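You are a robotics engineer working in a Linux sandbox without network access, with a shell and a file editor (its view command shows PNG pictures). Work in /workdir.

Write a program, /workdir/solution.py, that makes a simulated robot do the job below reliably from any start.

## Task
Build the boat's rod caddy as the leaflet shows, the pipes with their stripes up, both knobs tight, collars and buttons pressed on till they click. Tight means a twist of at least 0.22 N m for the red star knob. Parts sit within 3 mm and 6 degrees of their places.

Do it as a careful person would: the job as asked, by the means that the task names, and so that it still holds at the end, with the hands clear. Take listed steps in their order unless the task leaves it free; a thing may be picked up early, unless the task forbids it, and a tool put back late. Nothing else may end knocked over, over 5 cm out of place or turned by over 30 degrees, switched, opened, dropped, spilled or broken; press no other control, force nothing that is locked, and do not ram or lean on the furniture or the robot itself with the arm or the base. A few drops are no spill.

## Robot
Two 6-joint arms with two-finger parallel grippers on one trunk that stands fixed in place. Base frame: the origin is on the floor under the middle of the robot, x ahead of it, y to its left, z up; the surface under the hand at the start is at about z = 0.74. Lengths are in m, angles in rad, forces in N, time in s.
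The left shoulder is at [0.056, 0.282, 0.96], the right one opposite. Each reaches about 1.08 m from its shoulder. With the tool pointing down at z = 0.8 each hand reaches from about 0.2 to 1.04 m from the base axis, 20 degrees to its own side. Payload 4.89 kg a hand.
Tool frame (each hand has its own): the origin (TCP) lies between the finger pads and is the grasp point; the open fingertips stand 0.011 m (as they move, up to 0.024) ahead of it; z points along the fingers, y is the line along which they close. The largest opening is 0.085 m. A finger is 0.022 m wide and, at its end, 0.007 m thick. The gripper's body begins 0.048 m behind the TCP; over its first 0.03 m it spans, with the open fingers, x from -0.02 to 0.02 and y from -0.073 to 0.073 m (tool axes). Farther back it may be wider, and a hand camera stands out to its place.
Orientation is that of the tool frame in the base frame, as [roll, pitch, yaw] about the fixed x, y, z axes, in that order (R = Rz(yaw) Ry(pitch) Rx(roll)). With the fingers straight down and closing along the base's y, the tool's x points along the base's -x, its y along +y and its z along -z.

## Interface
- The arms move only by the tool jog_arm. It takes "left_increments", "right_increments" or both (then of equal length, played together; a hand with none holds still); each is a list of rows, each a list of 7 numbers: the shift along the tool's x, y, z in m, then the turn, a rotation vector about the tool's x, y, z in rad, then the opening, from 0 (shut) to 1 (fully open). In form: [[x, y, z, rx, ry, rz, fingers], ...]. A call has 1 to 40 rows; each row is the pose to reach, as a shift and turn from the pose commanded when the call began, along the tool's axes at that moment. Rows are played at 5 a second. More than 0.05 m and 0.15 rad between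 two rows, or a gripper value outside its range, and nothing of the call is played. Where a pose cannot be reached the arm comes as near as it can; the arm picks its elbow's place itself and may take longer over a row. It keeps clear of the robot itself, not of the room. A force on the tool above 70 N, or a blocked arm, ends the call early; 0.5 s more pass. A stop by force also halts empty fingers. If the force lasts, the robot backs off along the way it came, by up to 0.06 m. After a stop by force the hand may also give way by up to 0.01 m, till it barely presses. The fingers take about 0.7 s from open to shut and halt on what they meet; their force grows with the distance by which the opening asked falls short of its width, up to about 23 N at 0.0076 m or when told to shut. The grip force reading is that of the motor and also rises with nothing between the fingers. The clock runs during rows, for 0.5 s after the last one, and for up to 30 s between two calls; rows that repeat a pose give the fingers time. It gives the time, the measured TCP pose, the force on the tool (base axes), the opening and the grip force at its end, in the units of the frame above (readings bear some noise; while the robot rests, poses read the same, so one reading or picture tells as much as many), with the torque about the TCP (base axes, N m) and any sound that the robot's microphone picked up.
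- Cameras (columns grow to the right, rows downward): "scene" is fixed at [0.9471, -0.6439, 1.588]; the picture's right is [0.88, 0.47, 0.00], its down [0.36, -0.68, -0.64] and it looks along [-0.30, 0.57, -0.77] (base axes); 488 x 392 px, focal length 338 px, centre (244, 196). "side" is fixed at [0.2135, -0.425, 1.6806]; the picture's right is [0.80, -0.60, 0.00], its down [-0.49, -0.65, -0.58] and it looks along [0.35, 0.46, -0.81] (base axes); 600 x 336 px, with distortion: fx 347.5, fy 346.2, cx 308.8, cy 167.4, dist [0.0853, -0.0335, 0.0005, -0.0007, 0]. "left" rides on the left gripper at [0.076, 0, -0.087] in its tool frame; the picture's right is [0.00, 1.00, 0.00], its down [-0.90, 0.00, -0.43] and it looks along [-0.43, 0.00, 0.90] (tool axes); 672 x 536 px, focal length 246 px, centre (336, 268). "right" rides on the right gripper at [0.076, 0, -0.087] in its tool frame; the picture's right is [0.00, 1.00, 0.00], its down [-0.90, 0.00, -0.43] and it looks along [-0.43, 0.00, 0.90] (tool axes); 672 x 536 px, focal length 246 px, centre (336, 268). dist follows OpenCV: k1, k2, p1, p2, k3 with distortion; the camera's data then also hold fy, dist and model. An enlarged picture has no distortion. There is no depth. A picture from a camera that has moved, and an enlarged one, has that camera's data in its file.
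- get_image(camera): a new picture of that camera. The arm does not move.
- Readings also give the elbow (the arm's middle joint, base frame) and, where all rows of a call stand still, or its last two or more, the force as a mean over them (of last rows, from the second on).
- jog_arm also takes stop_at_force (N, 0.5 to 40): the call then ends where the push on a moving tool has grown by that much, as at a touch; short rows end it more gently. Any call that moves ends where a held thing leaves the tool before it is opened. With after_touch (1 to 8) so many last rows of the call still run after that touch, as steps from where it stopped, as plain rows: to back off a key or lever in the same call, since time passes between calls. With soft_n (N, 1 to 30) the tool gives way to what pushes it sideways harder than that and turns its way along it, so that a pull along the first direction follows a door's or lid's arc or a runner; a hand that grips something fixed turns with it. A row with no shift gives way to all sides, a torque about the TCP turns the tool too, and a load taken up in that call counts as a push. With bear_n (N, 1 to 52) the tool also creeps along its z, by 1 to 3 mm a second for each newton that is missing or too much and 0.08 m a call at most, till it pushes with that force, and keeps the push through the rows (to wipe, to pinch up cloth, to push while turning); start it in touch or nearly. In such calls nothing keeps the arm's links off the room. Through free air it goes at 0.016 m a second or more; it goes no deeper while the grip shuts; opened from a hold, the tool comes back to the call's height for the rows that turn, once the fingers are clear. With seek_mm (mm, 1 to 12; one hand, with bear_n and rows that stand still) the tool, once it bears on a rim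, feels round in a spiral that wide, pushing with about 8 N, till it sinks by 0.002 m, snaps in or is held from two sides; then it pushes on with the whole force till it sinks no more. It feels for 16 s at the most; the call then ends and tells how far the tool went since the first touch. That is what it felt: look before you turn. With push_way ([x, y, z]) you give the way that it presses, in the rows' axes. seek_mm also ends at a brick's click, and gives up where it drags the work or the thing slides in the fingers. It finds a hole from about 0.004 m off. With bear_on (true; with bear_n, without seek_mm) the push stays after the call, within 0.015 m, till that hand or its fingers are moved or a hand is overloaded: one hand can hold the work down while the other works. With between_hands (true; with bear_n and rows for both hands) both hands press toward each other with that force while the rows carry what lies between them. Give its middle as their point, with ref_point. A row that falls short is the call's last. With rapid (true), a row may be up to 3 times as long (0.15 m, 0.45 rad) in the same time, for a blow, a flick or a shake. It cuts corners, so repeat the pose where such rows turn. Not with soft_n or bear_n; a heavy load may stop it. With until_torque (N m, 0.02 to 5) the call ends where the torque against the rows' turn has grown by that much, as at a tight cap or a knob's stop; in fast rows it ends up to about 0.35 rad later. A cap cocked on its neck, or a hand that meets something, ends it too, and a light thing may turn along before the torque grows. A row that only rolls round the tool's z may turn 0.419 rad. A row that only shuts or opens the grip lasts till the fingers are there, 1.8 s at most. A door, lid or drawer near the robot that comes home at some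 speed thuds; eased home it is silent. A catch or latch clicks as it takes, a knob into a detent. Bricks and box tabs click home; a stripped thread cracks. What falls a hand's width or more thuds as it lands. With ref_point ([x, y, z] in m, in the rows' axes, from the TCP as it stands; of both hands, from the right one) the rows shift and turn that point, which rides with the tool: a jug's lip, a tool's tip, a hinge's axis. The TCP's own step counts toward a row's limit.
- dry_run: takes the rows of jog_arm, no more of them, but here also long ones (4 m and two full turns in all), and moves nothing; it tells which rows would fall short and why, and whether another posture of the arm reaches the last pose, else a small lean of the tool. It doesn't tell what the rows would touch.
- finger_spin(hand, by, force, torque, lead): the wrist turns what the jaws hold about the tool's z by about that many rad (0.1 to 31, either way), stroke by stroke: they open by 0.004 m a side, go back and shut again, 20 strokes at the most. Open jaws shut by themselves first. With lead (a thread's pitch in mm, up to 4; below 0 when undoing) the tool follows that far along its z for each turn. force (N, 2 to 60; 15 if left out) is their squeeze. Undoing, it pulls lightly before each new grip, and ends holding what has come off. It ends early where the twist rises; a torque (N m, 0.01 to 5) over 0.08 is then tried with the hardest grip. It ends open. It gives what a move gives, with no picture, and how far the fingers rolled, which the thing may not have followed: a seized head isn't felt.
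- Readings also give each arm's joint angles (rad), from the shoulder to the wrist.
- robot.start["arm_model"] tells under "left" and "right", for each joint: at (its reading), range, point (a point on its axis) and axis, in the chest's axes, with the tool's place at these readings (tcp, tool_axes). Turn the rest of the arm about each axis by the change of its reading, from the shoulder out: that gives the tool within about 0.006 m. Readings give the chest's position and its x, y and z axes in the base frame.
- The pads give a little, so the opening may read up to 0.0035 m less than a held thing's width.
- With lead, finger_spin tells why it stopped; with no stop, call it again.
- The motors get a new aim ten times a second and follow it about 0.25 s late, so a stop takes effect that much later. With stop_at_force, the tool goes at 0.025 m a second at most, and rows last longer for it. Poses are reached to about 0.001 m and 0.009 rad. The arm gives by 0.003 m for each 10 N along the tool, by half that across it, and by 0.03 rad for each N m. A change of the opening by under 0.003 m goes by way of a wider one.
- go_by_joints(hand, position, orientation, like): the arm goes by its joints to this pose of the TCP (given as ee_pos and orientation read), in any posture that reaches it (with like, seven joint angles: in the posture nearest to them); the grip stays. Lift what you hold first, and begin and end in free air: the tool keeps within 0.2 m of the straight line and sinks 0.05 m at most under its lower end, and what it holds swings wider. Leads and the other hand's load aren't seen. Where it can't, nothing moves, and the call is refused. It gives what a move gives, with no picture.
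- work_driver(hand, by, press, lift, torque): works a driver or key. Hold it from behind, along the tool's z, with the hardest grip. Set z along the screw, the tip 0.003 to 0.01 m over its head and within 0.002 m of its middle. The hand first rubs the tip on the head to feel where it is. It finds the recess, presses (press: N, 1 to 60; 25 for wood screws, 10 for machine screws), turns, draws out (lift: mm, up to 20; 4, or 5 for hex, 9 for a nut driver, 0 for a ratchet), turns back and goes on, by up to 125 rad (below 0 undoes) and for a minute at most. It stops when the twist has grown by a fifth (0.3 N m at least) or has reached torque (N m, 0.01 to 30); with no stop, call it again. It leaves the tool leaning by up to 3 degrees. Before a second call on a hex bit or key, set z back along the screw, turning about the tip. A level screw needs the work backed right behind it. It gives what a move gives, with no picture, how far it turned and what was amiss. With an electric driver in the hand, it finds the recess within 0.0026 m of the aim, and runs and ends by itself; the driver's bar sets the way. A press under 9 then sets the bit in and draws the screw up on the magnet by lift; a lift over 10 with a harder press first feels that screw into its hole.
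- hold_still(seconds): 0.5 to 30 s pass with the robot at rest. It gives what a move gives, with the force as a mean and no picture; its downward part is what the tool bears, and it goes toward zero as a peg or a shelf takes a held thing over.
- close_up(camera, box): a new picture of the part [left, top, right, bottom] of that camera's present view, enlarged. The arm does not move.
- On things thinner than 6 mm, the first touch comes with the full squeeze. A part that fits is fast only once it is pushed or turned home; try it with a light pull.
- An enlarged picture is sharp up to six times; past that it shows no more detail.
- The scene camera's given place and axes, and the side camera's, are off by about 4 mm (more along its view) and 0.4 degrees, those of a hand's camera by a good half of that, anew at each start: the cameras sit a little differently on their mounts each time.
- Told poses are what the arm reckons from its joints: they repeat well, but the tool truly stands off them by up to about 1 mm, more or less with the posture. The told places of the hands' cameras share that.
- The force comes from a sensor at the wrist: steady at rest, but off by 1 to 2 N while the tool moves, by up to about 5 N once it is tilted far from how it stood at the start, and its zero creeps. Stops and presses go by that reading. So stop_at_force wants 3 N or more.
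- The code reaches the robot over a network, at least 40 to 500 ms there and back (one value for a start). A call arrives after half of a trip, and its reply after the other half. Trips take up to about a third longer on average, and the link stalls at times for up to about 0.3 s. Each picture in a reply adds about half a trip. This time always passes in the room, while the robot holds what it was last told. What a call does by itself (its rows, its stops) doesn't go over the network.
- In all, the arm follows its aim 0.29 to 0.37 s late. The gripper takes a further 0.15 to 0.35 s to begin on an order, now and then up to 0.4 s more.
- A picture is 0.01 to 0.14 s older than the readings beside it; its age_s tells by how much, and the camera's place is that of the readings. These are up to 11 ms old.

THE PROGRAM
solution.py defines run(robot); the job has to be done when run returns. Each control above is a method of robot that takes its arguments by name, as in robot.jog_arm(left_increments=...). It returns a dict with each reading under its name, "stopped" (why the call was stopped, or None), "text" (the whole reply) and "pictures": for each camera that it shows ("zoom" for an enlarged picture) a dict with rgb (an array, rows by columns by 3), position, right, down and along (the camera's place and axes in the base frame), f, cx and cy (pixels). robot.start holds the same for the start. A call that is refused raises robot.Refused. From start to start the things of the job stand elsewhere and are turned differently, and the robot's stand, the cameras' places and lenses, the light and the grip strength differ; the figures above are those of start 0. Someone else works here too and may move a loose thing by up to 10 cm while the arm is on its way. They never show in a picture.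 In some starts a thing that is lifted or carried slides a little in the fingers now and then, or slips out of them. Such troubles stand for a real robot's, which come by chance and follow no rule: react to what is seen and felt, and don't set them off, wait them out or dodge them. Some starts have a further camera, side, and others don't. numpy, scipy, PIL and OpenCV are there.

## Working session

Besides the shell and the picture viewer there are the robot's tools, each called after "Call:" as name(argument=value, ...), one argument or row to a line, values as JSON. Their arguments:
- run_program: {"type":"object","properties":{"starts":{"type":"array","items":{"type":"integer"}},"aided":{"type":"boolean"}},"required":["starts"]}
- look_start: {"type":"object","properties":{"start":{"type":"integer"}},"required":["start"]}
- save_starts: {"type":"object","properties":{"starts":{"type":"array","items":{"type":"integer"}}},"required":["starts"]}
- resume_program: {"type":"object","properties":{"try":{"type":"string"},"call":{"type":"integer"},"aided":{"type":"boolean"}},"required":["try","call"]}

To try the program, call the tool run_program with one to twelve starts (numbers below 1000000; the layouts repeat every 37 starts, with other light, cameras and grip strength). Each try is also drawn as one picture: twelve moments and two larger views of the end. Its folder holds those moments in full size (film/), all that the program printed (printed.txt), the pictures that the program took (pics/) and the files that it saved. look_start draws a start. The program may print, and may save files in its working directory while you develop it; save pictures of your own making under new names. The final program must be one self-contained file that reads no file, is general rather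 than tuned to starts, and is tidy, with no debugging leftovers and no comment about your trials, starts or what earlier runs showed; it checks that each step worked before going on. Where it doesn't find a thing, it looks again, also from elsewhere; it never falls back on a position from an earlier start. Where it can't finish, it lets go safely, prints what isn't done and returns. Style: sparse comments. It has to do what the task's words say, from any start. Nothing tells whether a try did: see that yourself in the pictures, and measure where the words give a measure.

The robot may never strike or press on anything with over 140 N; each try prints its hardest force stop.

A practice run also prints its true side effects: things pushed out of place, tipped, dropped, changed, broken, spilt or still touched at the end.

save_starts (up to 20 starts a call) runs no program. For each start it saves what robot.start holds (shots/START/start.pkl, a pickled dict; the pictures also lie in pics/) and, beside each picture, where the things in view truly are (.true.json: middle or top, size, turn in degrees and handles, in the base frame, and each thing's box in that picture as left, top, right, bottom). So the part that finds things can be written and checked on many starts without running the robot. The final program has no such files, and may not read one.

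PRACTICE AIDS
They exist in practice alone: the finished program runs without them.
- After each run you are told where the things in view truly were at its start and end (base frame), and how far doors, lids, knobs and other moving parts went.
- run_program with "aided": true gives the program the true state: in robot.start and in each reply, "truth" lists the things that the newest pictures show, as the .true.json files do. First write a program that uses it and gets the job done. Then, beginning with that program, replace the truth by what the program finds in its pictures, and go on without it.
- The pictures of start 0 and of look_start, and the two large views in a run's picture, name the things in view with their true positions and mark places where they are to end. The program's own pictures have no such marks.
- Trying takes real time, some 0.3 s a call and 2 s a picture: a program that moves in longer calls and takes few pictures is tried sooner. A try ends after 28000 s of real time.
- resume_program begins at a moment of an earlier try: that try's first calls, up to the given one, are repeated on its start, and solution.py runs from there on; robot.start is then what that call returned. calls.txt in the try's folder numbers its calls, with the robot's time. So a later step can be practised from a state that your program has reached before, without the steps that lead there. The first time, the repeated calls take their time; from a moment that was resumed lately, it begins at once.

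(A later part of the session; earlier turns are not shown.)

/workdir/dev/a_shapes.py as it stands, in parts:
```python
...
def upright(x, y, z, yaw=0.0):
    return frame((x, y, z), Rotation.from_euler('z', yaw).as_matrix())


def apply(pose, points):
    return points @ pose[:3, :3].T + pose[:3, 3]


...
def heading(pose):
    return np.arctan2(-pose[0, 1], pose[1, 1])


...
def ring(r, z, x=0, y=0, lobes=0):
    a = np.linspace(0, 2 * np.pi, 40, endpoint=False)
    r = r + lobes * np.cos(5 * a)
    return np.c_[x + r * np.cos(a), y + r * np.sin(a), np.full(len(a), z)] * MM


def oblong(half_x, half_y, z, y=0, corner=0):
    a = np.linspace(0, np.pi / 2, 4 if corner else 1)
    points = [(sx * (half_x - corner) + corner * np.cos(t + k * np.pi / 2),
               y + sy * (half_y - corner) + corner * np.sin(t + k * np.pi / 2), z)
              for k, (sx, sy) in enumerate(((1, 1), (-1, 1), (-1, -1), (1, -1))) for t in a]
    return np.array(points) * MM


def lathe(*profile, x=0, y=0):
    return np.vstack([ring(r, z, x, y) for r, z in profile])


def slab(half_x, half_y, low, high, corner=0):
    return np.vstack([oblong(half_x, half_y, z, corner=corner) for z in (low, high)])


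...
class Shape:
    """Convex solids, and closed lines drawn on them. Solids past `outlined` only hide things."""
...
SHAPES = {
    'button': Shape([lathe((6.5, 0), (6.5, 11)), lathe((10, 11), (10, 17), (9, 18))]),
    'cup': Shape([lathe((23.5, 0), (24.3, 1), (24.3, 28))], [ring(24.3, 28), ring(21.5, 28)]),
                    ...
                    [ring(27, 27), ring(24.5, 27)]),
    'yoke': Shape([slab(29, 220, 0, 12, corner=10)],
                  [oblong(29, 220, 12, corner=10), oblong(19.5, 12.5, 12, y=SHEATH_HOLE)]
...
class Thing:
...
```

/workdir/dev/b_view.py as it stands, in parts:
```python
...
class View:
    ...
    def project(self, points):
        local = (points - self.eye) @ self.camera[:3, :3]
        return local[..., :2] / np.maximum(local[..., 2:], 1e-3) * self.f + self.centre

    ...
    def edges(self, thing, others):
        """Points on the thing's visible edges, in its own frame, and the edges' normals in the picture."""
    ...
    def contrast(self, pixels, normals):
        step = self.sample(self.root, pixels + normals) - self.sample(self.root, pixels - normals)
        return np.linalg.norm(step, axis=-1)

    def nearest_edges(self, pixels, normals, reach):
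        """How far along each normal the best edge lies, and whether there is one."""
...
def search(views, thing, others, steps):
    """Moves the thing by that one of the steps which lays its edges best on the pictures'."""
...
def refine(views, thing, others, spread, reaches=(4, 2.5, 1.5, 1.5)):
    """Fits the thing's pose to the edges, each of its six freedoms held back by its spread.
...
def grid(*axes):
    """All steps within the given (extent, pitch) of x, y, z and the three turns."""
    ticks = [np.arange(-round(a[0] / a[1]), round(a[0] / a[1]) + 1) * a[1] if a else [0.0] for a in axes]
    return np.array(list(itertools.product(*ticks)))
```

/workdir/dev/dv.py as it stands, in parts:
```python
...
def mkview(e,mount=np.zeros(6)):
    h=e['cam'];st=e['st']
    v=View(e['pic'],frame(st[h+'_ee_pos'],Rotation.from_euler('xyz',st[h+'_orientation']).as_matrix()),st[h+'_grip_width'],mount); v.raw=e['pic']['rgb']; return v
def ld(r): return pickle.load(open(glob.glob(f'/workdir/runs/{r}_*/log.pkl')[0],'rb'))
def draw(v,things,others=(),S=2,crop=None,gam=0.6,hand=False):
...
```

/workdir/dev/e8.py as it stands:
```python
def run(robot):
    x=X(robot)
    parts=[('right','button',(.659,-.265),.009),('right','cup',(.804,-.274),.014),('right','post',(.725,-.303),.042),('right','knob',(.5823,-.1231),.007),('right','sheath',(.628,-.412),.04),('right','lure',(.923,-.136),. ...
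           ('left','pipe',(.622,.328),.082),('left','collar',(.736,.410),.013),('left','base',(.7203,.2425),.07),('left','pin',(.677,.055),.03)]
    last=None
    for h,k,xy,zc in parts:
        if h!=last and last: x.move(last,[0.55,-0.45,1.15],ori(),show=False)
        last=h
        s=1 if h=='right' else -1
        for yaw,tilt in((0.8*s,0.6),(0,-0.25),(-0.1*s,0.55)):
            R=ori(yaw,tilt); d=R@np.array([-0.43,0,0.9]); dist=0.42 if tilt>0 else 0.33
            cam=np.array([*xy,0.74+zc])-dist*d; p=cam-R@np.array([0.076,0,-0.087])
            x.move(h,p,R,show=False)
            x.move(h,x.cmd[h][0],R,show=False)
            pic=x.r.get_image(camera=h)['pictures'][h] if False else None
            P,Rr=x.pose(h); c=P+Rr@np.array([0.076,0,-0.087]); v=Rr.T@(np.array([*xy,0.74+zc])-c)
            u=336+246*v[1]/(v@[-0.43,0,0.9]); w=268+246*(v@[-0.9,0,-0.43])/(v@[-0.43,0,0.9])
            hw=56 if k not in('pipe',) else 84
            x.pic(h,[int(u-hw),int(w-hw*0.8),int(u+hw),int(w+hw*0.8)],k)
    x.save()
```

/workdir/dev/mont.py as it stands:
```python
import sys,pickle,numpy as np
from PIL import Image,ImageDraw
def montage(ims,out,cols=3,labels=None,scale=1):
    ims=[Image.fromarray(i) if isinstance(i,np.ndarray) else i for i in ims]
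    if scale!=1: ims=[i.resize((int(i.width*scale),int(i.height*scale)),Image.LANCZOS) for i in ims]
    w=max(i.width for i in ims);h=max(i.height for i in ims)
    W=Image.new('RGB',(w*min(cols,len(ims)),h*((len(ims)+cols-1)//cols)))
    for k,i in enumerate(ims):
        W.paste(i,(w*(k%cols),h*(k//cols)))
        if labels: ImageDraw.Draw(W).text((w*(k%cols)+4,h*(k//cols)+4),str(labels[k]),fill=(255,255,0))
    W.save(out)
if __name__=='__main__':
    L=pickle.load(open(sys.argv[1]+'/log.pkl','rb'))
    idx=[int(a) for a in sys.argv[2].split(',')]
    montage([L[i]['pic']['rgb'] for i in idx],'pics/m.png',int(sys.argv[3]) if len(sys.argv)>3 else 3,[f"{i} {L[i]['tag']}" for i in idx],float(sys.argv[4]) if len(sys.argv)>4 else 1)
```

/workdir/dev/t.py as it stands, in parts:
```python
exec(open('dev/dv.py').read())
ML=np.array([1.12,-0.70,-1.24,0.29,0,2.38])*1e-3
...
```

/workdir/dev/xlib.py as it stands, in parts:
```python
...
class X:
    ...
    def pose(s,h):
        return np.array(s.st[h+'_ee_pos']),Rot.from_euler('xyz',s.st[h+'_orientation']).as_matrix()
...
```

View /workdir/pics/m.png

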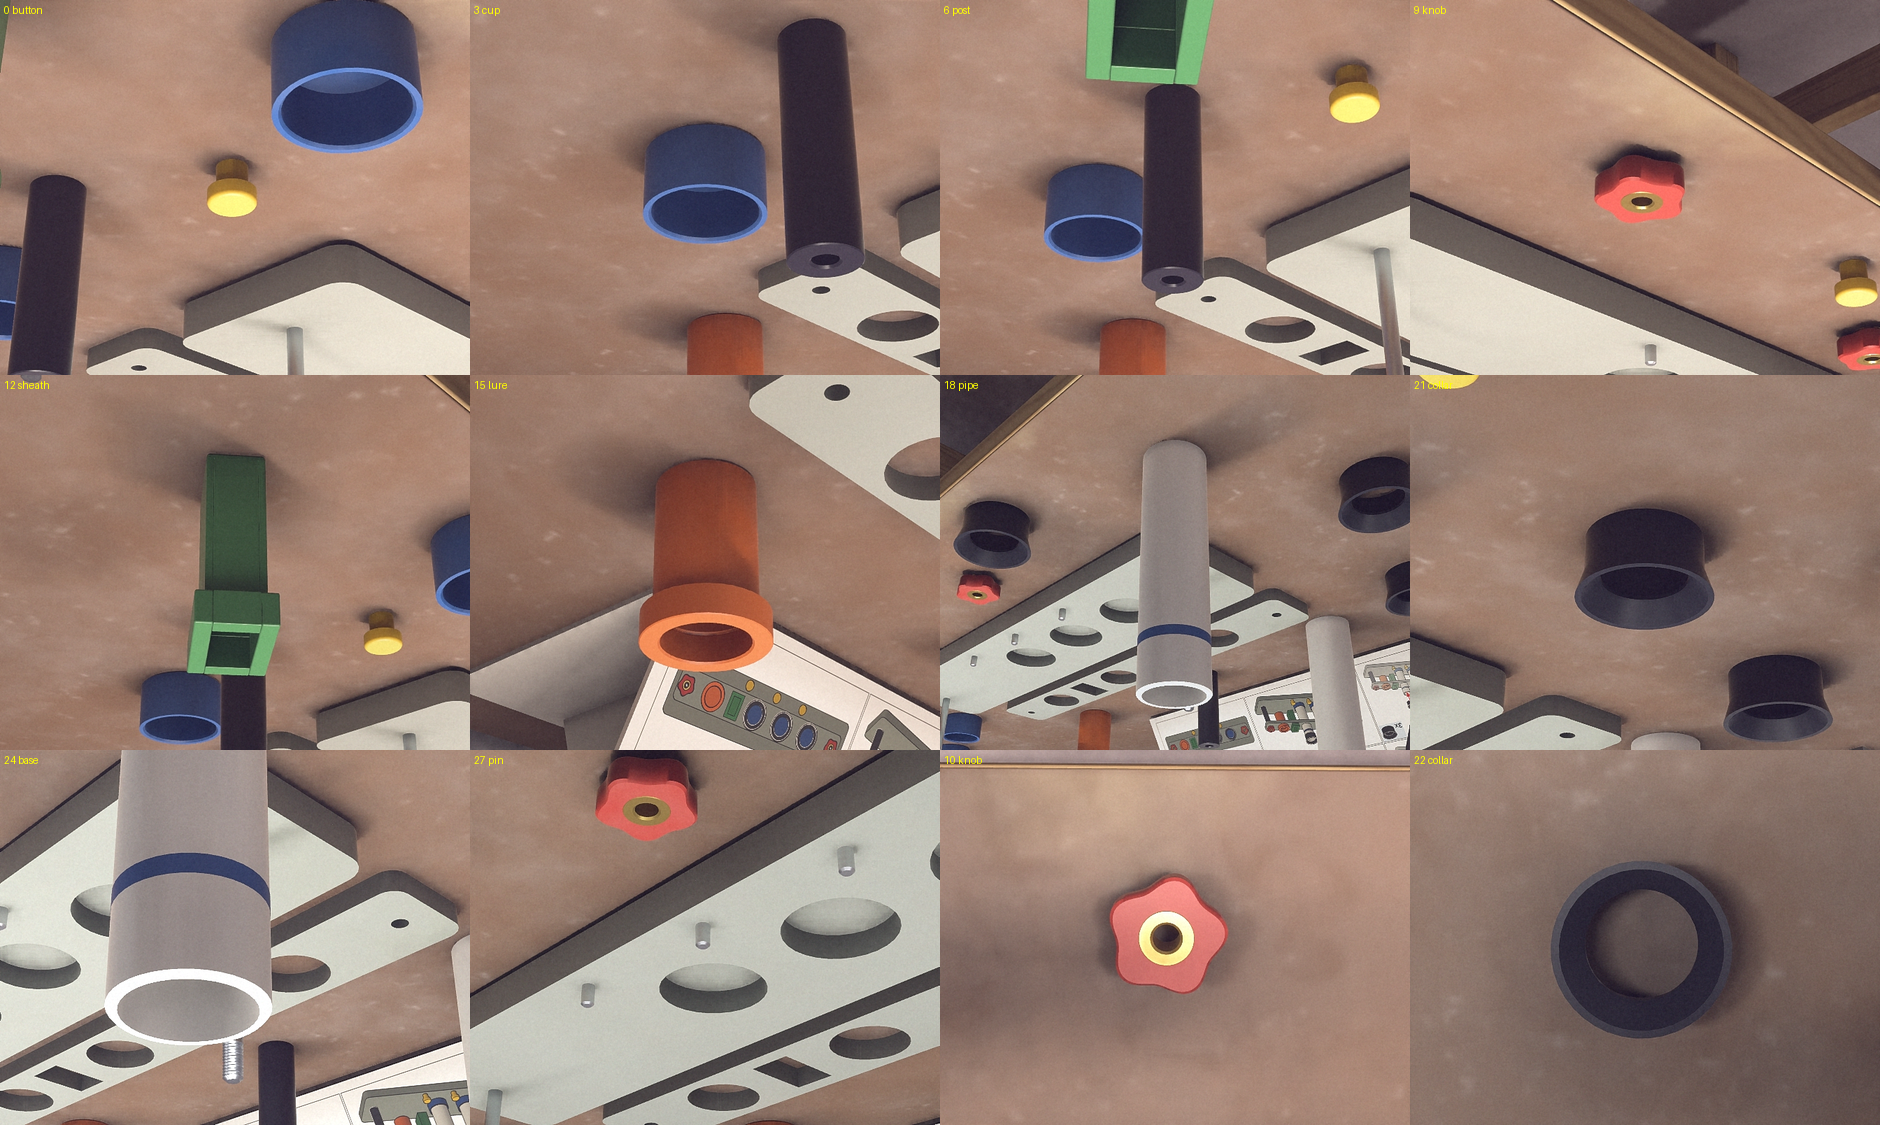

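```bash
cd /workdir; cat > dev/fitdim.py <<'E'
exec(open('dev/dv.py').read())
from scipy.spatial import cKDTree
L=ld('013')
def knobring(r,a,z,b=0):
    t=np.linspace(0,2*np.pi,40,endpoint=False); R=r+a*np.cos(5*t)+b*np.cos(10*t)
    return np.c_[R*np.cos(t),R*np.sin(t),np.full(40,z)]*MM
M={
'button':((.659,-.265),0,dict(rs=6.5,zs=11,rh=10,zc=17,rt=9),lambda p:Shape([lathe((p.rs,0),(p.rs,p.zs)),lathe((p.rh,p.zs),(p.rh,p.zc),(p.rt,18))])),
'cup':((.804,-.274),3,dict(r0=24,r=24.2,h=28,ri=21.7),lambda p:Shape([lathe((p.r0,0),(p.r,p.h))],[ring(p.r,p.h),ring(p.ri,p.h)])),
'post':((.725,-.303),6,dict(r=11.7,h=85,ri=4.5),lambda p:Shape([lathe((p.r,0),(p.r,p.h))],[ring(p.r,p.h),ring(p.ri,p.h)])),
'knob':((.5823,-.1231),9,dict(r=17,a=2,b=0,h=14,rb=8.5,ri=4,hb=14.5,z0=4),lambda p:Shape([lathe((14,p.z0),(14,p.h-1))],[knobring(p.r,p.a,p.h,p.b),ring(p.rb,p.hb),ring(p.ri,p.hb)],outlined=0)),
'sheath':((.628,-.412),12,dict(a=19,b=12,z=66,A=23,B=16,h=80,ia=15.5,ib=8.5),lambda p:Shape([slab(p.a,p.b,0,p.z),slab(p.A,p.B,p.z,p.h)],[oblong(p.A,p.B,p.h),oblong(p.ia,p.ib,p.h)])),
'lure':((.923,-.136),15,dict(r=20.7,z=61,R=25,h=73,ri=17),lambda p:Shape([lathe((p.r,0),(p.r,p.z)),lathe((p.R,p.z),(p.R,p.h))],[ring(p.R,p.h),ring(p.ri,p.h)])),
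'pipe':((.622,.328),18,dict(r=20.7,h=165,ri=17.7,s0=130,s1=137),lambda p:Shape([lathe((p.r,0),(p.r,p.h))],[ring(p.r,p.h),ring(p.ri,p.h),ring(p.r,p.s0),ring(p.r,p.s1)])),
'collar':((.736,.410),21,dict(r=24,z=17,R=27,h=27,ri=24.5,rl=18,zl=17),lambda p:Shape([lathe((p.r,0),(p.r,p.z)),lathe((p.r,p.z),(p.R,p.h))],[ring(p.R,p.h),ring(p.ri,p.h)])),
}
from types import SimpleNamespace as NS
ims=[]
for k in sys.argv[1:] or M:
    xy,i0,P,build=M[k]
    vs=[mkview(L[i0+j]) for j in range(3)]
    names=list(P); x=np.r_[[P[n] for n in names],np.zeros(3),np.zeros(6)].astype(float); n=len(names)
    t=Thing(k,upright(*xy,.74,0.7 if k=='sheath' else 0)); t.shape=build(NS(**P))
    if k=='knob': search(vs[1:2],t,[],grid((.004,.0005),(.004,.0005),0,0,0,(0.63,0.05)))
    p0=t.pose; yaw0=heading(p0); c0=[v.centre.copy() for v in vs]
    for j,v in enumerate(vs):
        best=None
        loc,nn=v.edges(t,[]); px=v.project(apply(t.pose,loc))
        for dx in range(-16,17):
            for dy in range(-16,17):
                s=np.sqrt(np.minimum(v.contrast(px+[dx,dy],1.5*nn),3)).sum()
                if best is None or s>best[0]: best=(s,dx,dy)
        x[n+3+2*j:n+5+2*j]=best[1:]
    x0=x.copy()
    def setup(x):
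        t.shape=build(NS(**dict(zip(names,x[:n])))); t.pose=upright(p0[0,3],p0[1,3],.74,yaw0+x[n+2]*0.01)
        for j,v in enumerate(vs): v.centre=c0[j]+x[n+3+2*j:n+5+2*j]
    for reach in(7,5,4,3,2,2):
        setup(x); T=[]
        for v in vs:
            loc,nn=v.edges(t,[]); px=v.project(apply(t.pose,loc)); off,f=v.nearest_edges(px,nn,reach)
            T.append((px[f],(px+nn*off[:,None])[f],nn[f]))
        def res(x):
            setup(x); out=[]
            for v,(px0,q,nn) in zip(vs,T):
                loc,n2=v.edges(t,[]); px=v.project(apply(t.pose,loc)); j=cKDTree(px).query(px0)[1]
                out.append(((px[j]-q)*n2[j]).sum(1)*np.sign((n2[j]*nn).sum(1)))
            return np.r_[np.concatenate(out),(x-x0)*0.1]
        r0=res(x); J=np.array([(res(x+0.05*e)-r0)/0.05 for e in np.eye(len(x))]).T; J[abs(J)>10]=0
        dx=least_squares(lambda d:r0+J@d,np.zeros(len(x)),loss='cauchy',f_scale=reach/3).x; x=x+dx
    setup(x); print(k,dict(zip(names,x[:n].round(2).tolist())),x[n:].round(1),'med',np.median(abs(res(x))).round(2))
    ims+=[draw(v,[t],S=1,crop=190 if k not in('pipe','post','sheath','lure') else 260) if k not in('knob','button') else draw(v,[t],S=2,crop=220) for v in vs]
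montage(ims,'pics/m.png',6,scale=0.62 if len(ims)>12 else 1)
E
python3 dev/fitdim.py
```

```text
button {'rs': 6.44, 'zs': 11.25, 'rh': 9.98, 'zc': 14.1, 'rt': 9.37} [ 0.   0.  -1.1 -8.6 -0.3 -6.7  5.1 -4.4  1.6] med 0.19
cup {'r0': 24.5, 'r': 24.93, 'h': 28.35, 'ri': 22.69} [ 0.   0.   1.  -7.1 -2.8 -7.5 -3.  -4.6 -0.1] med 0.23
post {'r': 12.13, 'h': 84.86, 'ri': 4.38} [ -0.   -0.  133.   -6.1  -1.1  -5.   -0.5  -4.4   0.2] med 0.42
knob {'r': 16.64, 'a': 1.72, 'b': -0.03, 'h': 17.25, 'rb': 8.51, 'ri': 5.05, 'hb': 17.52, 'z0': 4.0} [ 0.   0.   3.7 -2.6 -3.6  0.4 -3.1  0.8 -3.6] med 0.13
sheath {'a': 18.93, 'b': 12.02, 'z': 66.12, 'A': 23.11, 'B': 15.71, 'h': 79.8, 'ia': 16.21, 'ib': 9.16} [ 0.  -0.   0.5 -6.6 -0.8 -4.8  0.4 -4.5  1.5] med 0.3
lure {'r': 21.13, 'z': 60.76, 'R': 26.25, 'h': 73.15, 'ri': 18.09} [-0.   0.   0.9 -6.  -1.7 -4.  -1.4 -2.7 -0.4] med 0.31
pipe {'r': 21.06, 'h': 163.76, 'ri': 17.81, 's0': 130.0, 's1': 135.78} [-0.   0.   6.9 -0.8  2.6 -1.7  2.7  0.1  3.3] med 0.31
collar {'r': 23.93, 'z': 15.87, 'R': 26.5, 'h': 28.09, 'ri': 26.47, 'rl': 18.0, 'zl': 17.0} [ 0.   0.   7.6 -1.5  0.3 -2.5  9.4 -1.5  1.7] med 0.38
```

View /workdir/pics/m.png

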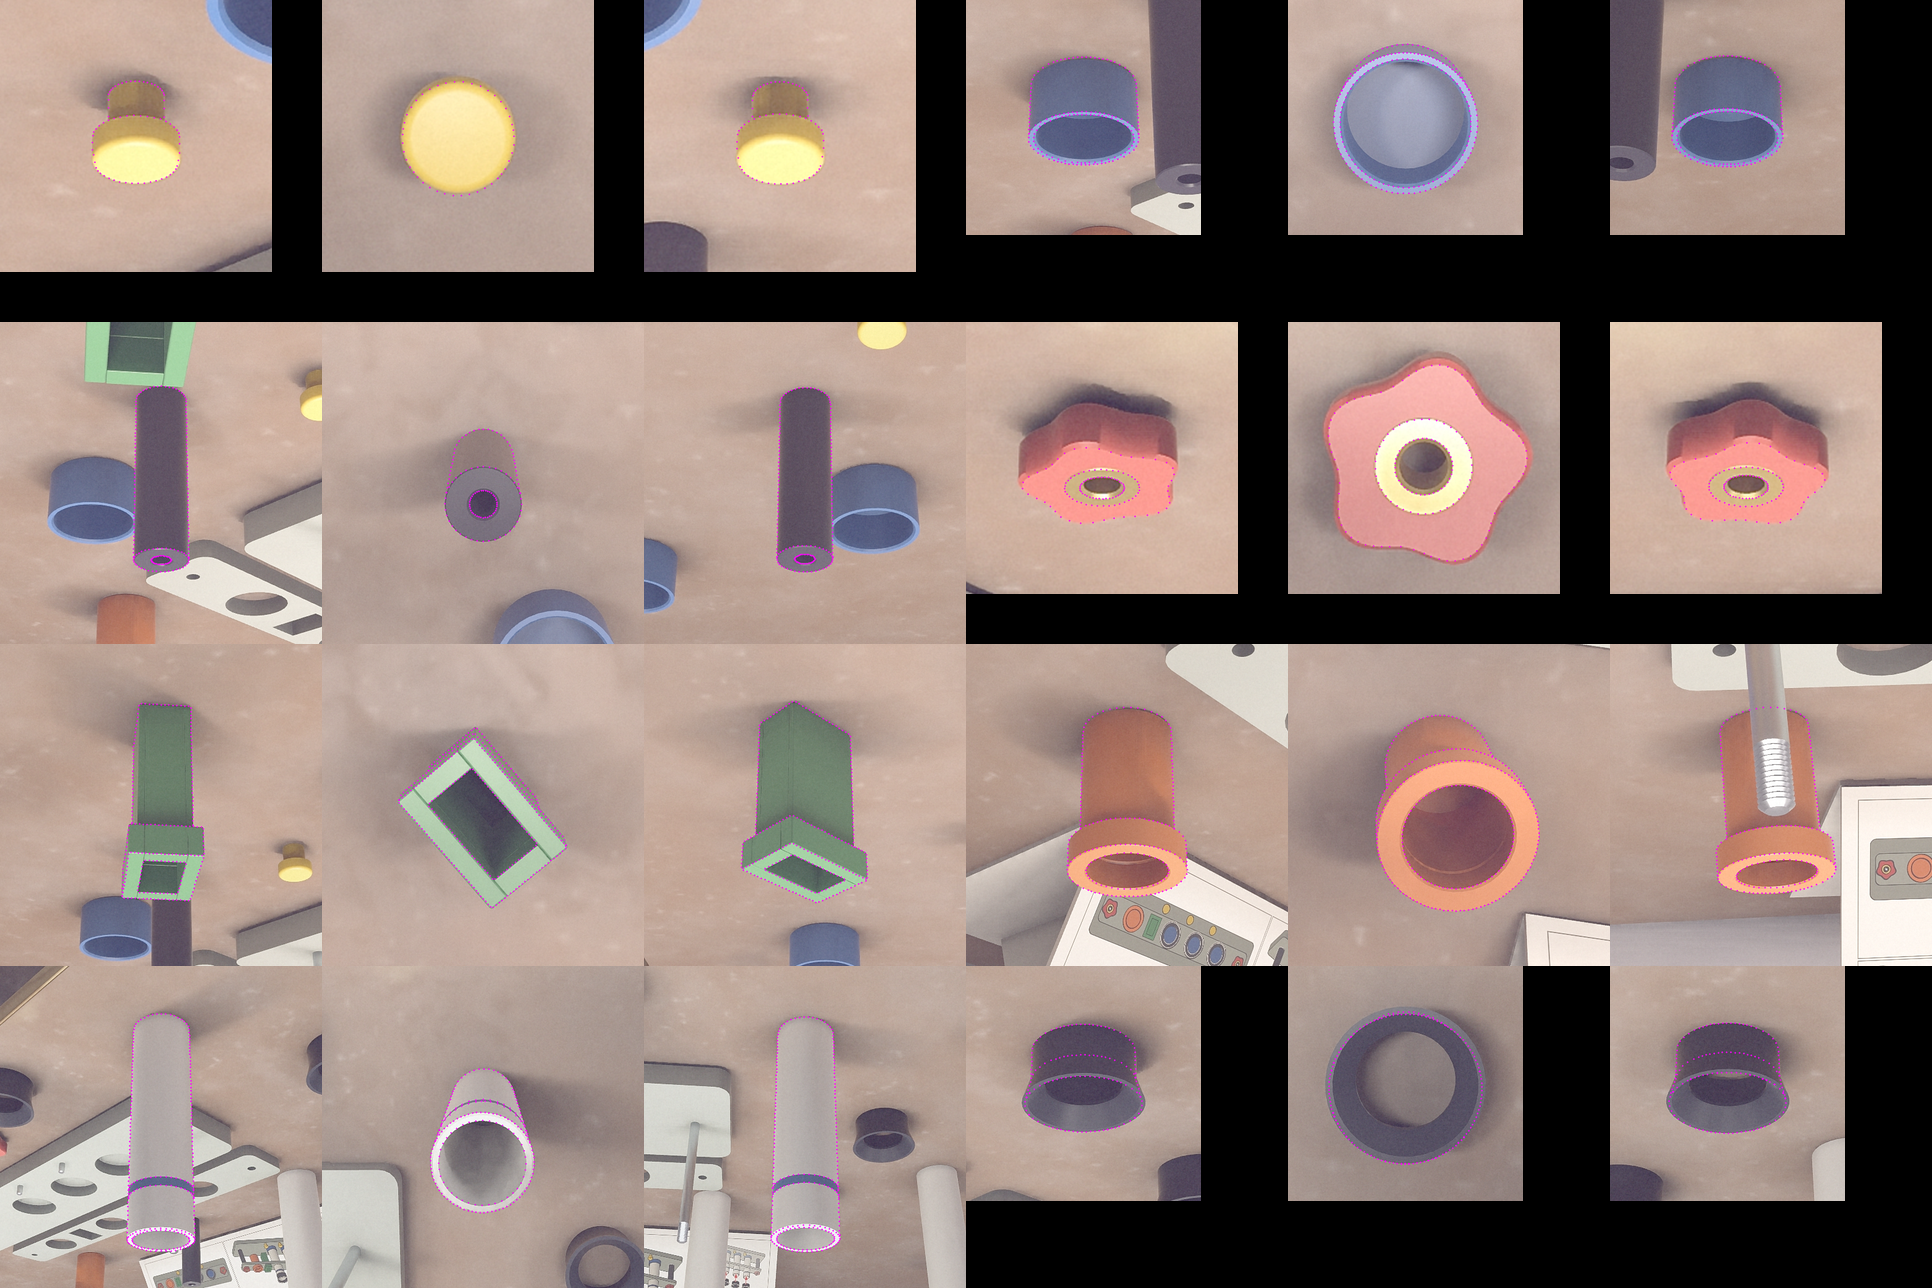

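```bash
cd /workdir; python3 - <<'E'
s=open('dev/fitdim.py').read()
s=s.replace("dict(r=24,z=17,R=27,h=27,ri=24.5,rl=18,zl=17),lambda p:Shape([lathe((p.r,0),(p.r,p.z)),lathe((p.r,p.z),(p.R,p.h))],[ring(p.R,p.h),ring(p.ri,p.h)])","dict(r=24,z=17,R=28.2,h=27,ri=26,rl=19,zl=18),lambda p:Shape([lathe((p.r,0),(p.r,p.z)),lathe((p.r,p.z),(p.R,p.h))],[ring(p.R,p.h),ring(p.ri,p.h)])")
s=s.replace("dict(r=17,a=2,b=0,h=14,rb=8.5,ri=4,hb=14.5,z0=4)","dict(r=16.6,a=1.7,b=0,h=16,rb=8.5,ri=5,hb=16.3,z0=4)")
s=s.replace("s0=130,s1=137","s0=130,s1=138").replace("r=20.7,h=165,ri=17.7","r=21,h=165,ri=17.8")
s=s.replace("for reach in(7,5,4,3,2,2)","for reach in(3,3,2,2)")
s=s.replace("ims+=[draw(v,[t],S=1,crop=190 if k not in('pipe','post','sheath','lure') else 260) if k not in('knob','button') else draw(v,[t],S=2,crop=220) for v in vs]","ims+=[draw(v,[t],S=2 if k!='pipe' else 1,crop=250) for v in vs]")
s=s.replace("montage(ims,'pics/m.png',6,scale=0.62 if len(ims)>12 else 1)","montage(ims,'pics/m.png',3)")
open('dev/fitdim.py','w').write(s)
E
python3 dev/fitdim.py collar knob pipe
```

```text
collar {'r': 24.25, 'z': 15.45, 'R': 27.88, 'h': 26.99, 'ri': 25.33, 'rl': 19.0, 'zl': 18.0} [-0.  -0.  -3.3 -1.1  1.2 -2.5  4.1 -1.2  2.4] med 0.14
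knob {'r': 16.62, 'a': 1.71, 'b': -0.03, 'h': 17.52, 'rb': 8.5, 'ri': 5.05, 'hb': 17.79, 'z0': 4.0} [-0.   0.  -1.2 -3.9 -3.9  0.4 -1.1  1.  -3.4] med 0.12
pipe {'r': 21.07, 'h': 163.76, 'ri': 17.81, 's0': 130.0, 's1': 135.78} [ 0.  -0.   5.8 -0.9  2.6 -1.7  2.7  0.   3.3] med 0.3
```

View /workdir/pics/m.png

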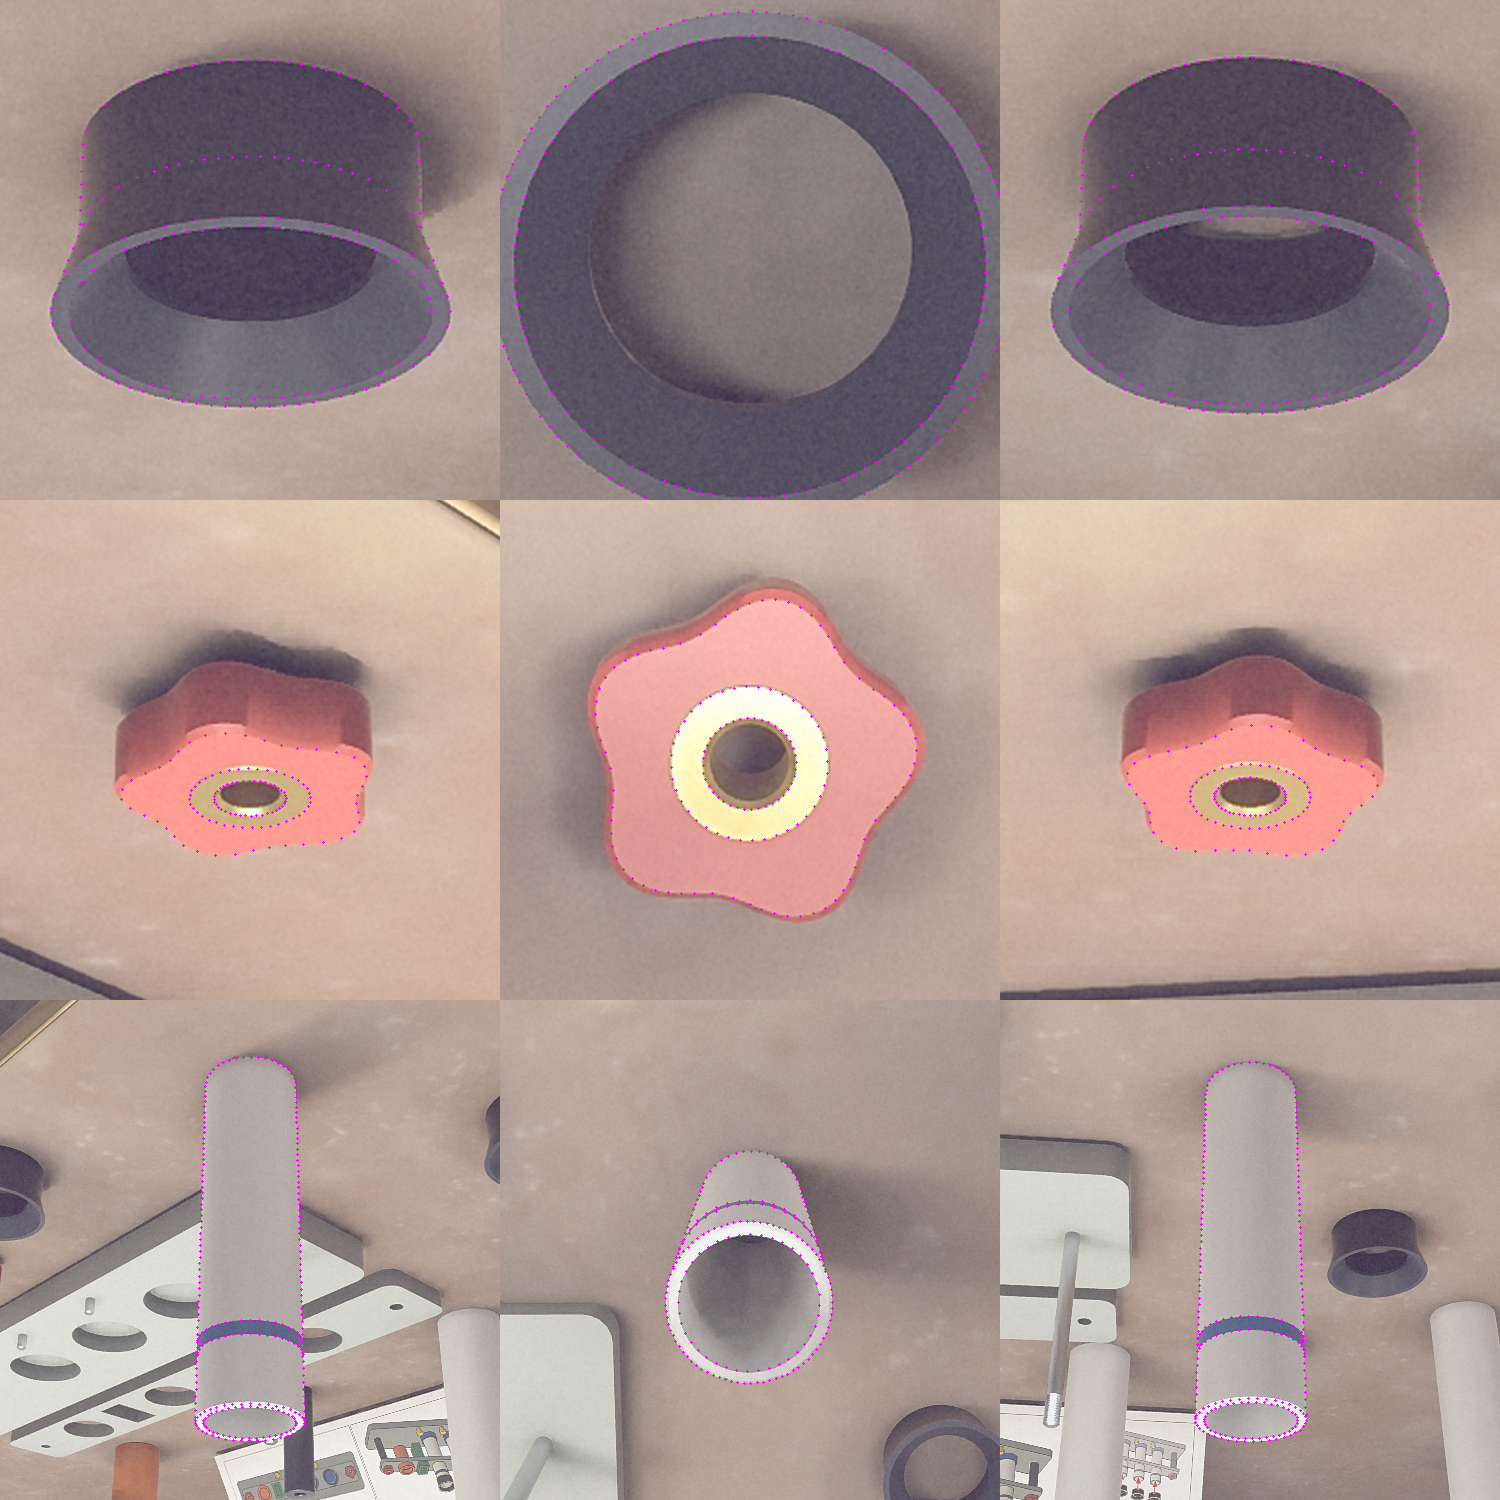

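```bash
cd /workdir; python3 - <<'E'
s=open('dev/a_shapes.py').read()
a=s.index("    'button': Shape"); b=s.index("    'yoke': Shape")
s=s[:a]+"""    'button': Shape([lathe((6.5, 0), (6.5, 11)), lathe((10, 11), (10, 16.8), (8.8, 18))]),
    'cup': Shape([lathe((24.5, 0), (24.7, 28))], [ring(24.7, 28), ring(22.5, 28)]),
    'post': Shape([lathe((12, 0), (12, 85))], [ring(12, 85), ring(4.4, 85)]),
    'knob': Shape([lathe((15, 4), (15, 15.5))],
                  [ring(16.7, 16, lobes=1.7), ring(8.5, 16.3), ring(5, 16.3)], outlined=0),
    'sheath': Shape([slab(19, 12, 0, 66), slab(23, 15.8, 66, 80)],
                    [oblong(23, 15.8, 80), oblong(16, 9, 80)]),
    'lure': Shape([lathe((21, 0), (21, 61)), lathe((26.1, 61), (26.1, 73))],
                  [ring(26.1, 73), ring(18, 73)]),
    'pipe': Shape([lathe((20.4, 0), (21.05, 1), (21.05, 165))],
                  [ring(21.05, 165), ring(17.8, 165), ring(21.05, 131), ring(21.05, 137)]),
    'collar': Shape([lathe((24.25, 0), (24.25, 15.5)), lathe((24.25, 15.5), (27.9, 27))],
                    [ring(27.9, 27), ring(25.3, 27)]),
"""+s[b:]
open('dev/a_shapes.py','w').write(s)
E
cat > dev/t.py <<'E'
exec(open('dev/dv.py').read())
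ML=np.array([1.12,-0.70,-1.24,0.29,0,2.38])*1e-3
items=[([('007',0),('007',1)],'button',(.571,.011,.74),0),([('007',6)],'cup',(.804,-.274,.74),0),([('007',7)],'cup',(.804,-.274,.74),0),
([('008',0),('008',1)],'post',(.921,.074,.74),0),([('011',4),('007',2),('007',3),('007',0)],'knob',(.614,.0915,.74),0),
([('012',0)],'sheath',(.629,-.4125,.74),0.7),([('012',4)],'lure',(.905,-.215,.74),0),([('012',8)],'pipe',(.622,.328,.74),0),([('012',9)],'pipe',(.622,.328,.74),0),([('012',12)],'collar',(.575,.182,.74),0),([('012',13)],'collar',(.575,.182,.74),0),([('011',5)],'knob',(.614,.0915,.74),0)]
ims=[];lab=[]
for rs,k,p,yaw in items:
    vs=[mkview(e,ML if e['cam']=='left' else np.zeros(6)) for e in [ld(r)[i] for r,i in rs]]
    t=Thing(k,upright(*p,yaw))
    search(vs,t,[],grid((.03,.001),(.03,.001),0,0,0,0) if k=='lure' else grid((.004,.0005),(.004,.0005),(.002,.001),0,0,(0.6,0.1) if k=='knob' else 0))
    q=refine(vs,t,[],[.003,.003,0.003,0,0,0.1 if k in('knob','sheath') else 0])
    print(k,t.pose[:3,3]*1e3,q)
    ims.append(draw(vs[0],[t],S=2,crop=220)); lab.append(k)
montage(ims,'pics/m.png',4,lab)
E
python3 dev/t.py
```

```text
button [572.14  11.33 739.39] (np.float64(0.6568627450980392), np.int64(67))
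cup [ 802.48 -274.8   743.36] (np.float64(0.9710144927536232), np.int64(134))
cup [ 802.53 -273.91  743.22] (np.float64(0.8918918918918919), np.int64(198))
post [921.45  74.64 739.21] (np.float64(0.6903225806451613), np.int64(214))
knob [614.76  91.07 739.75] (np.float64(0.6961038961038961), np.int64(268))
sheath [ 627.88 -413.97  742.69] (np.float64(0.8761904761904762), np.int64(184))
lure [ 920.31 -199.18  742.51] (np.float64(0.9052132701421801), np.int64(191))
pipe [622.06 328.77 738.84] (np.float64(0.8267326732673267), np.int64(167))
pipe [621.97 328.76 738.83] (np.float64(0.6907630522088354), np.int64(172))
collar [575.45 182.97 740.11] (np.float64(0.9824561403508771), np.int64(224))
collar [575.75 182.97 740.22] (np.float64(0.8246268656716418), np.int64(221))
knob [615.68  92.38 738.73] (np.float64(0.8916666666666667), np.int64(107))
```

View /workdir/pics/m.png

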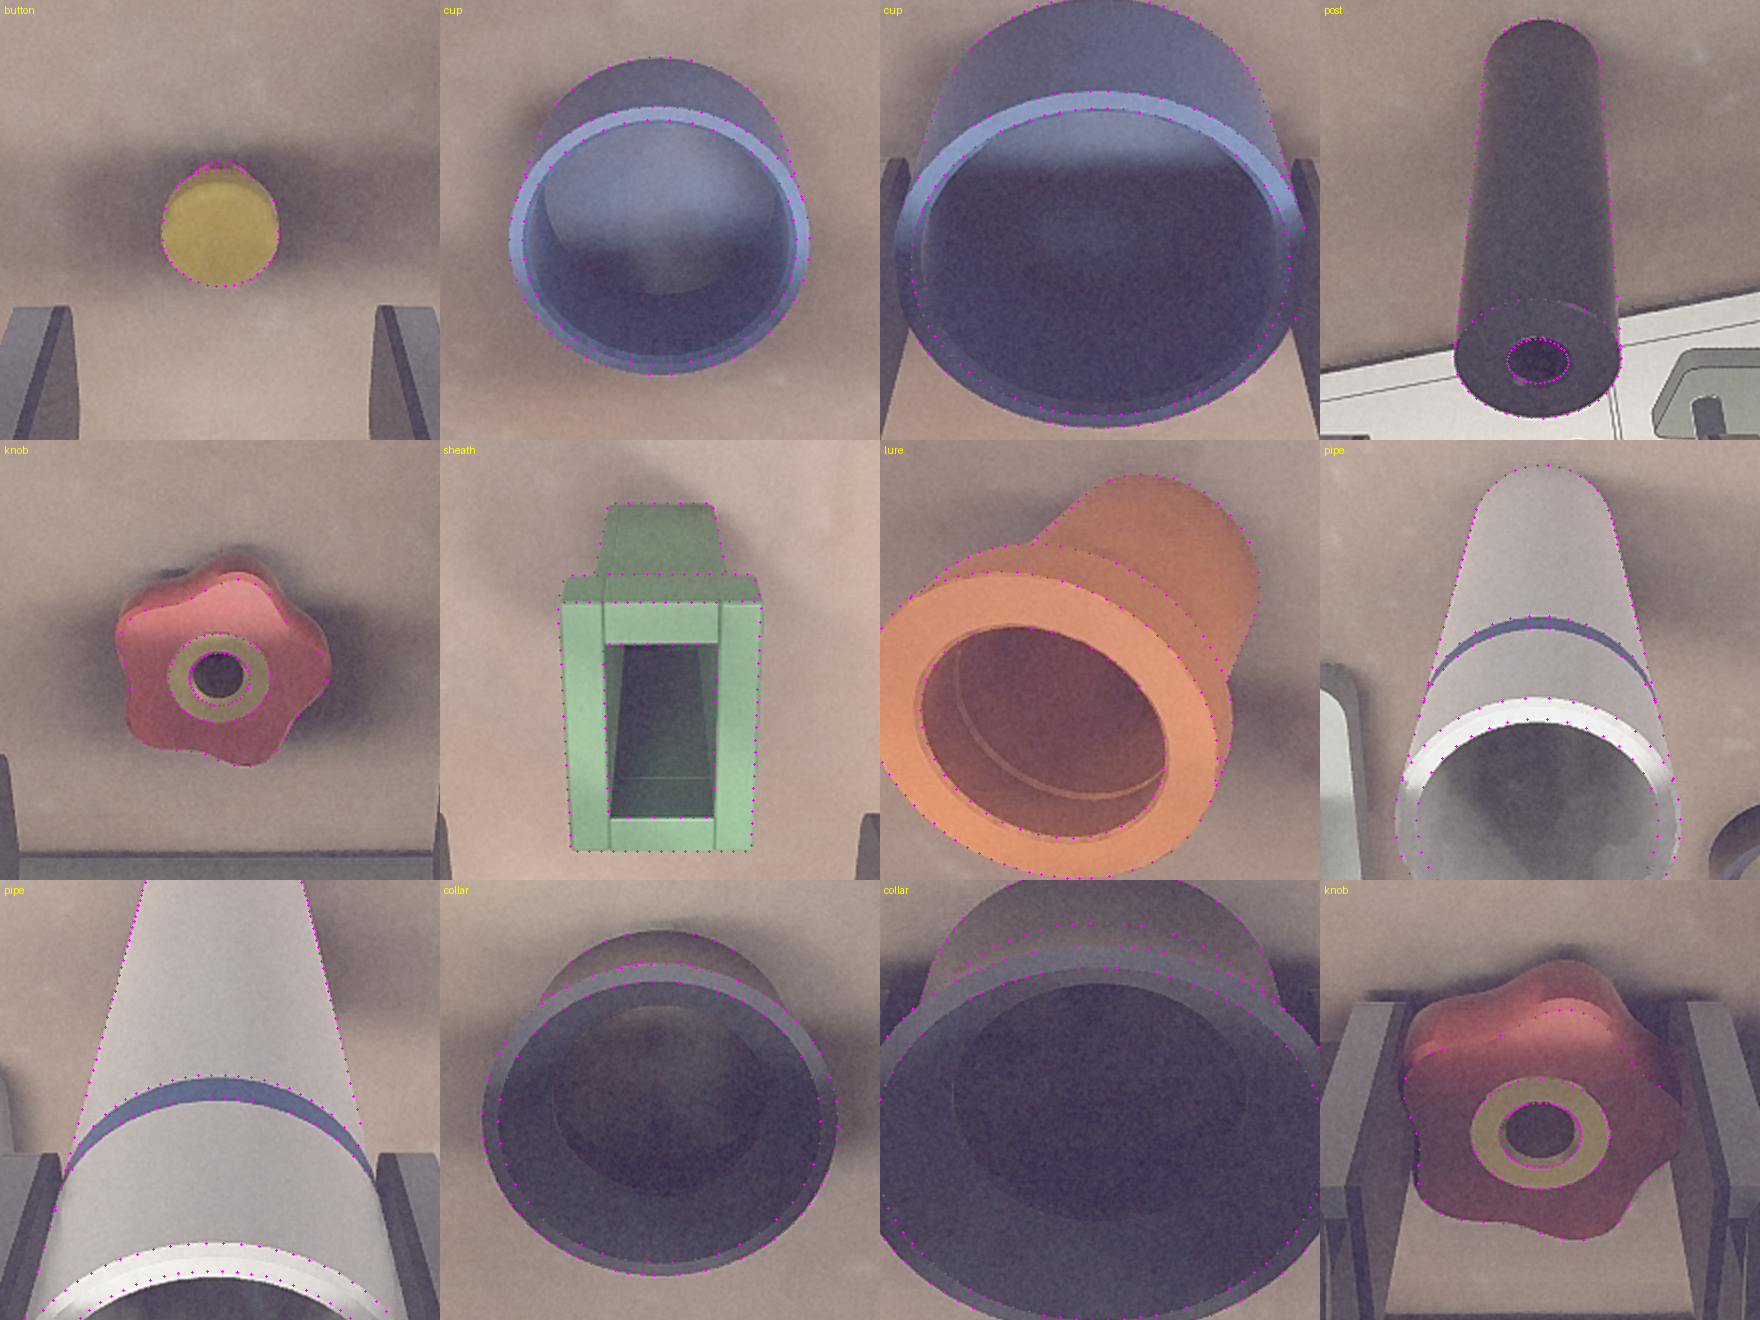

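```bash
cd /workdir
python3 - <<'E'
s=open('dev/a_shapes.py').read()
s=s.replace("""Shape([lathe((20.4, 0), (21.05, 1), (21.05, 165))],
                  [ring(21.05, 165), ring(17.8, 165), ring(21.05, 131), ring(21.05, 137)])""","""Shape([lathe((20.2, 0), (21.05, 1), (21.05, 164))],
                  [ring(21.05, 164), ring(17.5, 164.3), ring(21.05, 130), ring(21.05, 136)])""")
s=s.replace("""lathe((15, 4), (15, 15.5))],
                  [ring(16.7, 16, lobes=1.7), ring(8.5, 16.3), ring(5, 16.3)]""","""lathe((15, 4), (15, 15))],
                  [ring(16.7, 15.4, lobes=1.7), ring(8.5, 15.7), ring(5, 15.7)]""")
open('dev/a_shapes.py','w').write(s)
import pickle,sys
sys.path.insert(0,'dev')
from mont import montage
S=[pickle.load(open(f'shots/{i}/start.pkl','rb')) for i in range(20)]
montage([s['pictures']['left']['rgb'] for s in S],'pics/m.png',5,list(range(20)),0.55)
import json,glob
for i,s in enumerate(S):
    d=json.load(open(glob.glob(f'shots/{i}/**/*scene.true.json',recursive=True)[0]))
    y=[t for t in d['things'] if 'yoke' in t['name']][0]
    print(i,y['centre'],y['yaw'],s['left_ee_pos'],s['right_ee_pos'],list(s['pictures']))
print(S[0]['arm_model']['left'])
E
```

```text
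0 [0.837, 0.042, 0.746] -90.0 [0.6601, 0.2664, 1.0242] [0.6306, -0.3296, 1.0909] ['scene', 'right', 'left', 'side']
1 [0.878, 0.216, 0.746] -89.0 [0.4944, 0.2644, 1.0474] [0.5281, -0.1867, 1.0484] ['scene', 'right', 'left', 'side']
2 [0.983, 0.144, 0.746] -95.0 [0.6102, 0.3189, 1.0307] [0.5806, -0.187, 1.05] ['scene', 'right', 'left', 'side']
3 [0.852, 0.202, 0.746] -91.0 [0.6527, 0.2473, 1.0158] [0.531, -0.2642, 1.0724] ['scene', 'right', 'left', 'side']
4 [0.837, 0.142, 0.746] -90.0 [0.5745, 0.3188, 1.0843] [0.5828, -0.1771, 0.9951] ['scene', 'right', 'left', 'side']
5 [0.842, 0.112, 0.746] -90.0 [0.5322, 0.2668, 1.0142] [0.5347, -0.1686, 1.0671] ['scene', 'right', 'left', 'side']
6 [0.951, 0.154, 0.746] -92.0 [0.6401, 0.3566, 1.013] [0.5465, -0.1245, 1.0808] ['scene', 'right', 'left', 'side']
7 [0.837, 0.042, 0.746] -90.0 [0.5372, 0.1624, 1.0858] [0.6044, -0.4267, 1.0407] ['scene', 'right', 'left', 'side']
8 [0.886, 0.108, 0.746] -91.0 [0.5345, 0.1695, 0.9934] [0.6251, -0.2648, 1.0] ['scene', 'right', 'left', 'side']
9 [0.844, 0.147, 0.746] -90.0 [0.5963, 0.3121, 1.0902] [0.5117, -0.2293, 1.0914] ['scene', 'right', 'left', 'side']
10 [0.887, 0.142, 0.746] -90.0 [0.4938, 0.2649, 1.0705] [0.5922, -0.1519, 1.0863] ['scene', 'right', 'left', 'side']
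11 [0.937, 0.192, 0.746] -90.0 [0.6231, 0.3309, 1.0208] [0.5485, -0.1147, 1.0438] ['scene', 'right', 'left', 'side']
12 [0.832, 0.216, 0.746] -90.0 [0.5305, 0.3224, 1.0693] [0.5545, -0.0798, 1.0421] ['scene', 'right', 'left', 'side']
13 [0.839, 0.247, 0.746] -92.0 [0.57, 0.4315, 1.0701] [0.6246, -0.1338, 1.0565] ['scene', 'right', 'left', 'side']
14 [0.837, 0.142, 0.746] -90.0 [0.6563, 0.3382, 0.9972] [0.6006, -0.0978, 1.0668] ['scene', 'right', 'left', 'side']
15 [0.939, 0.153, 0.746] -87.0 [0.5533, 0.3705, 1.0176] [0.5866, -0.1509, 1.0915] ['scene', 'right', 'left', 'side']
16 [0.87, 0.085, 0.746] -93.0 [0.5441, 0.3096, 1.0756] [0.5381, -0.1574, 1.0495] ['scene', 'right', 'left', 'side']
17 [0.855, 0.23, 0.746] -87.0 [0.5741, 0.2701, 1.0553] [0.5239, -0.2009, 1.0014] ['scene', 'right', 'left', 'side']
18 [0.887, 0.092, 0.746] -90.0 [0.5435, 0.138, 1.0911] [0.6192, -0.3883, 0.9959] ['scene', 'right', 'left', 'side']
19 [0.829, 0.256, 0.746] -90.0 [0.6252, 0.4287, 1.0037] [0.5839, -0.1156, 1.0239] ['scene', 'right', 'left', 'side']
{'at': [0.03211, 0.29932, 0.0, 1.52926, 1.82911, 1.57062, 0.03142], 'range': [[-2.96706, 2.96706], [-1.65806, 1.95477], [0.0, 0.0], [0.03491, 2.86234], [-1.15192, 4.76475], [-2.96706, 2.96706], [-3.05433, 3.05433]], 'point': [[0.06, 0.42, 0.0], [0.0556, 0.2821, 0.0], [0.0556, 0.2821, 0.0], [0.185, 0.409, 0.4061], [0.5639, 0.3968, 0.3062], [0.5598, 0.2699, 0.3062], [0.6598, 0.2667, 0.2062]], 'axis': [[0.0, 0.0, -1.0], [0.0321, 0.9995, 0.0], [0.0, 0.0, 0.0], [0.0321, 0.9995, 0.0], [-0.0321, -0.9995, 0.0], [0.9995, -0.0321, 0.0005], [-0.0005, 0.0001, 1.0]], 'slides': [False, False, False, False, False, False, False], 'tcp': [0.6599, 0.2666, 0.0642], 'tool_axes': [[-1.0, 0.0007, -0.0005], [0.0007, 1.0, -0.0001], [0.0005, -0.0001, -1.0]]}
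```

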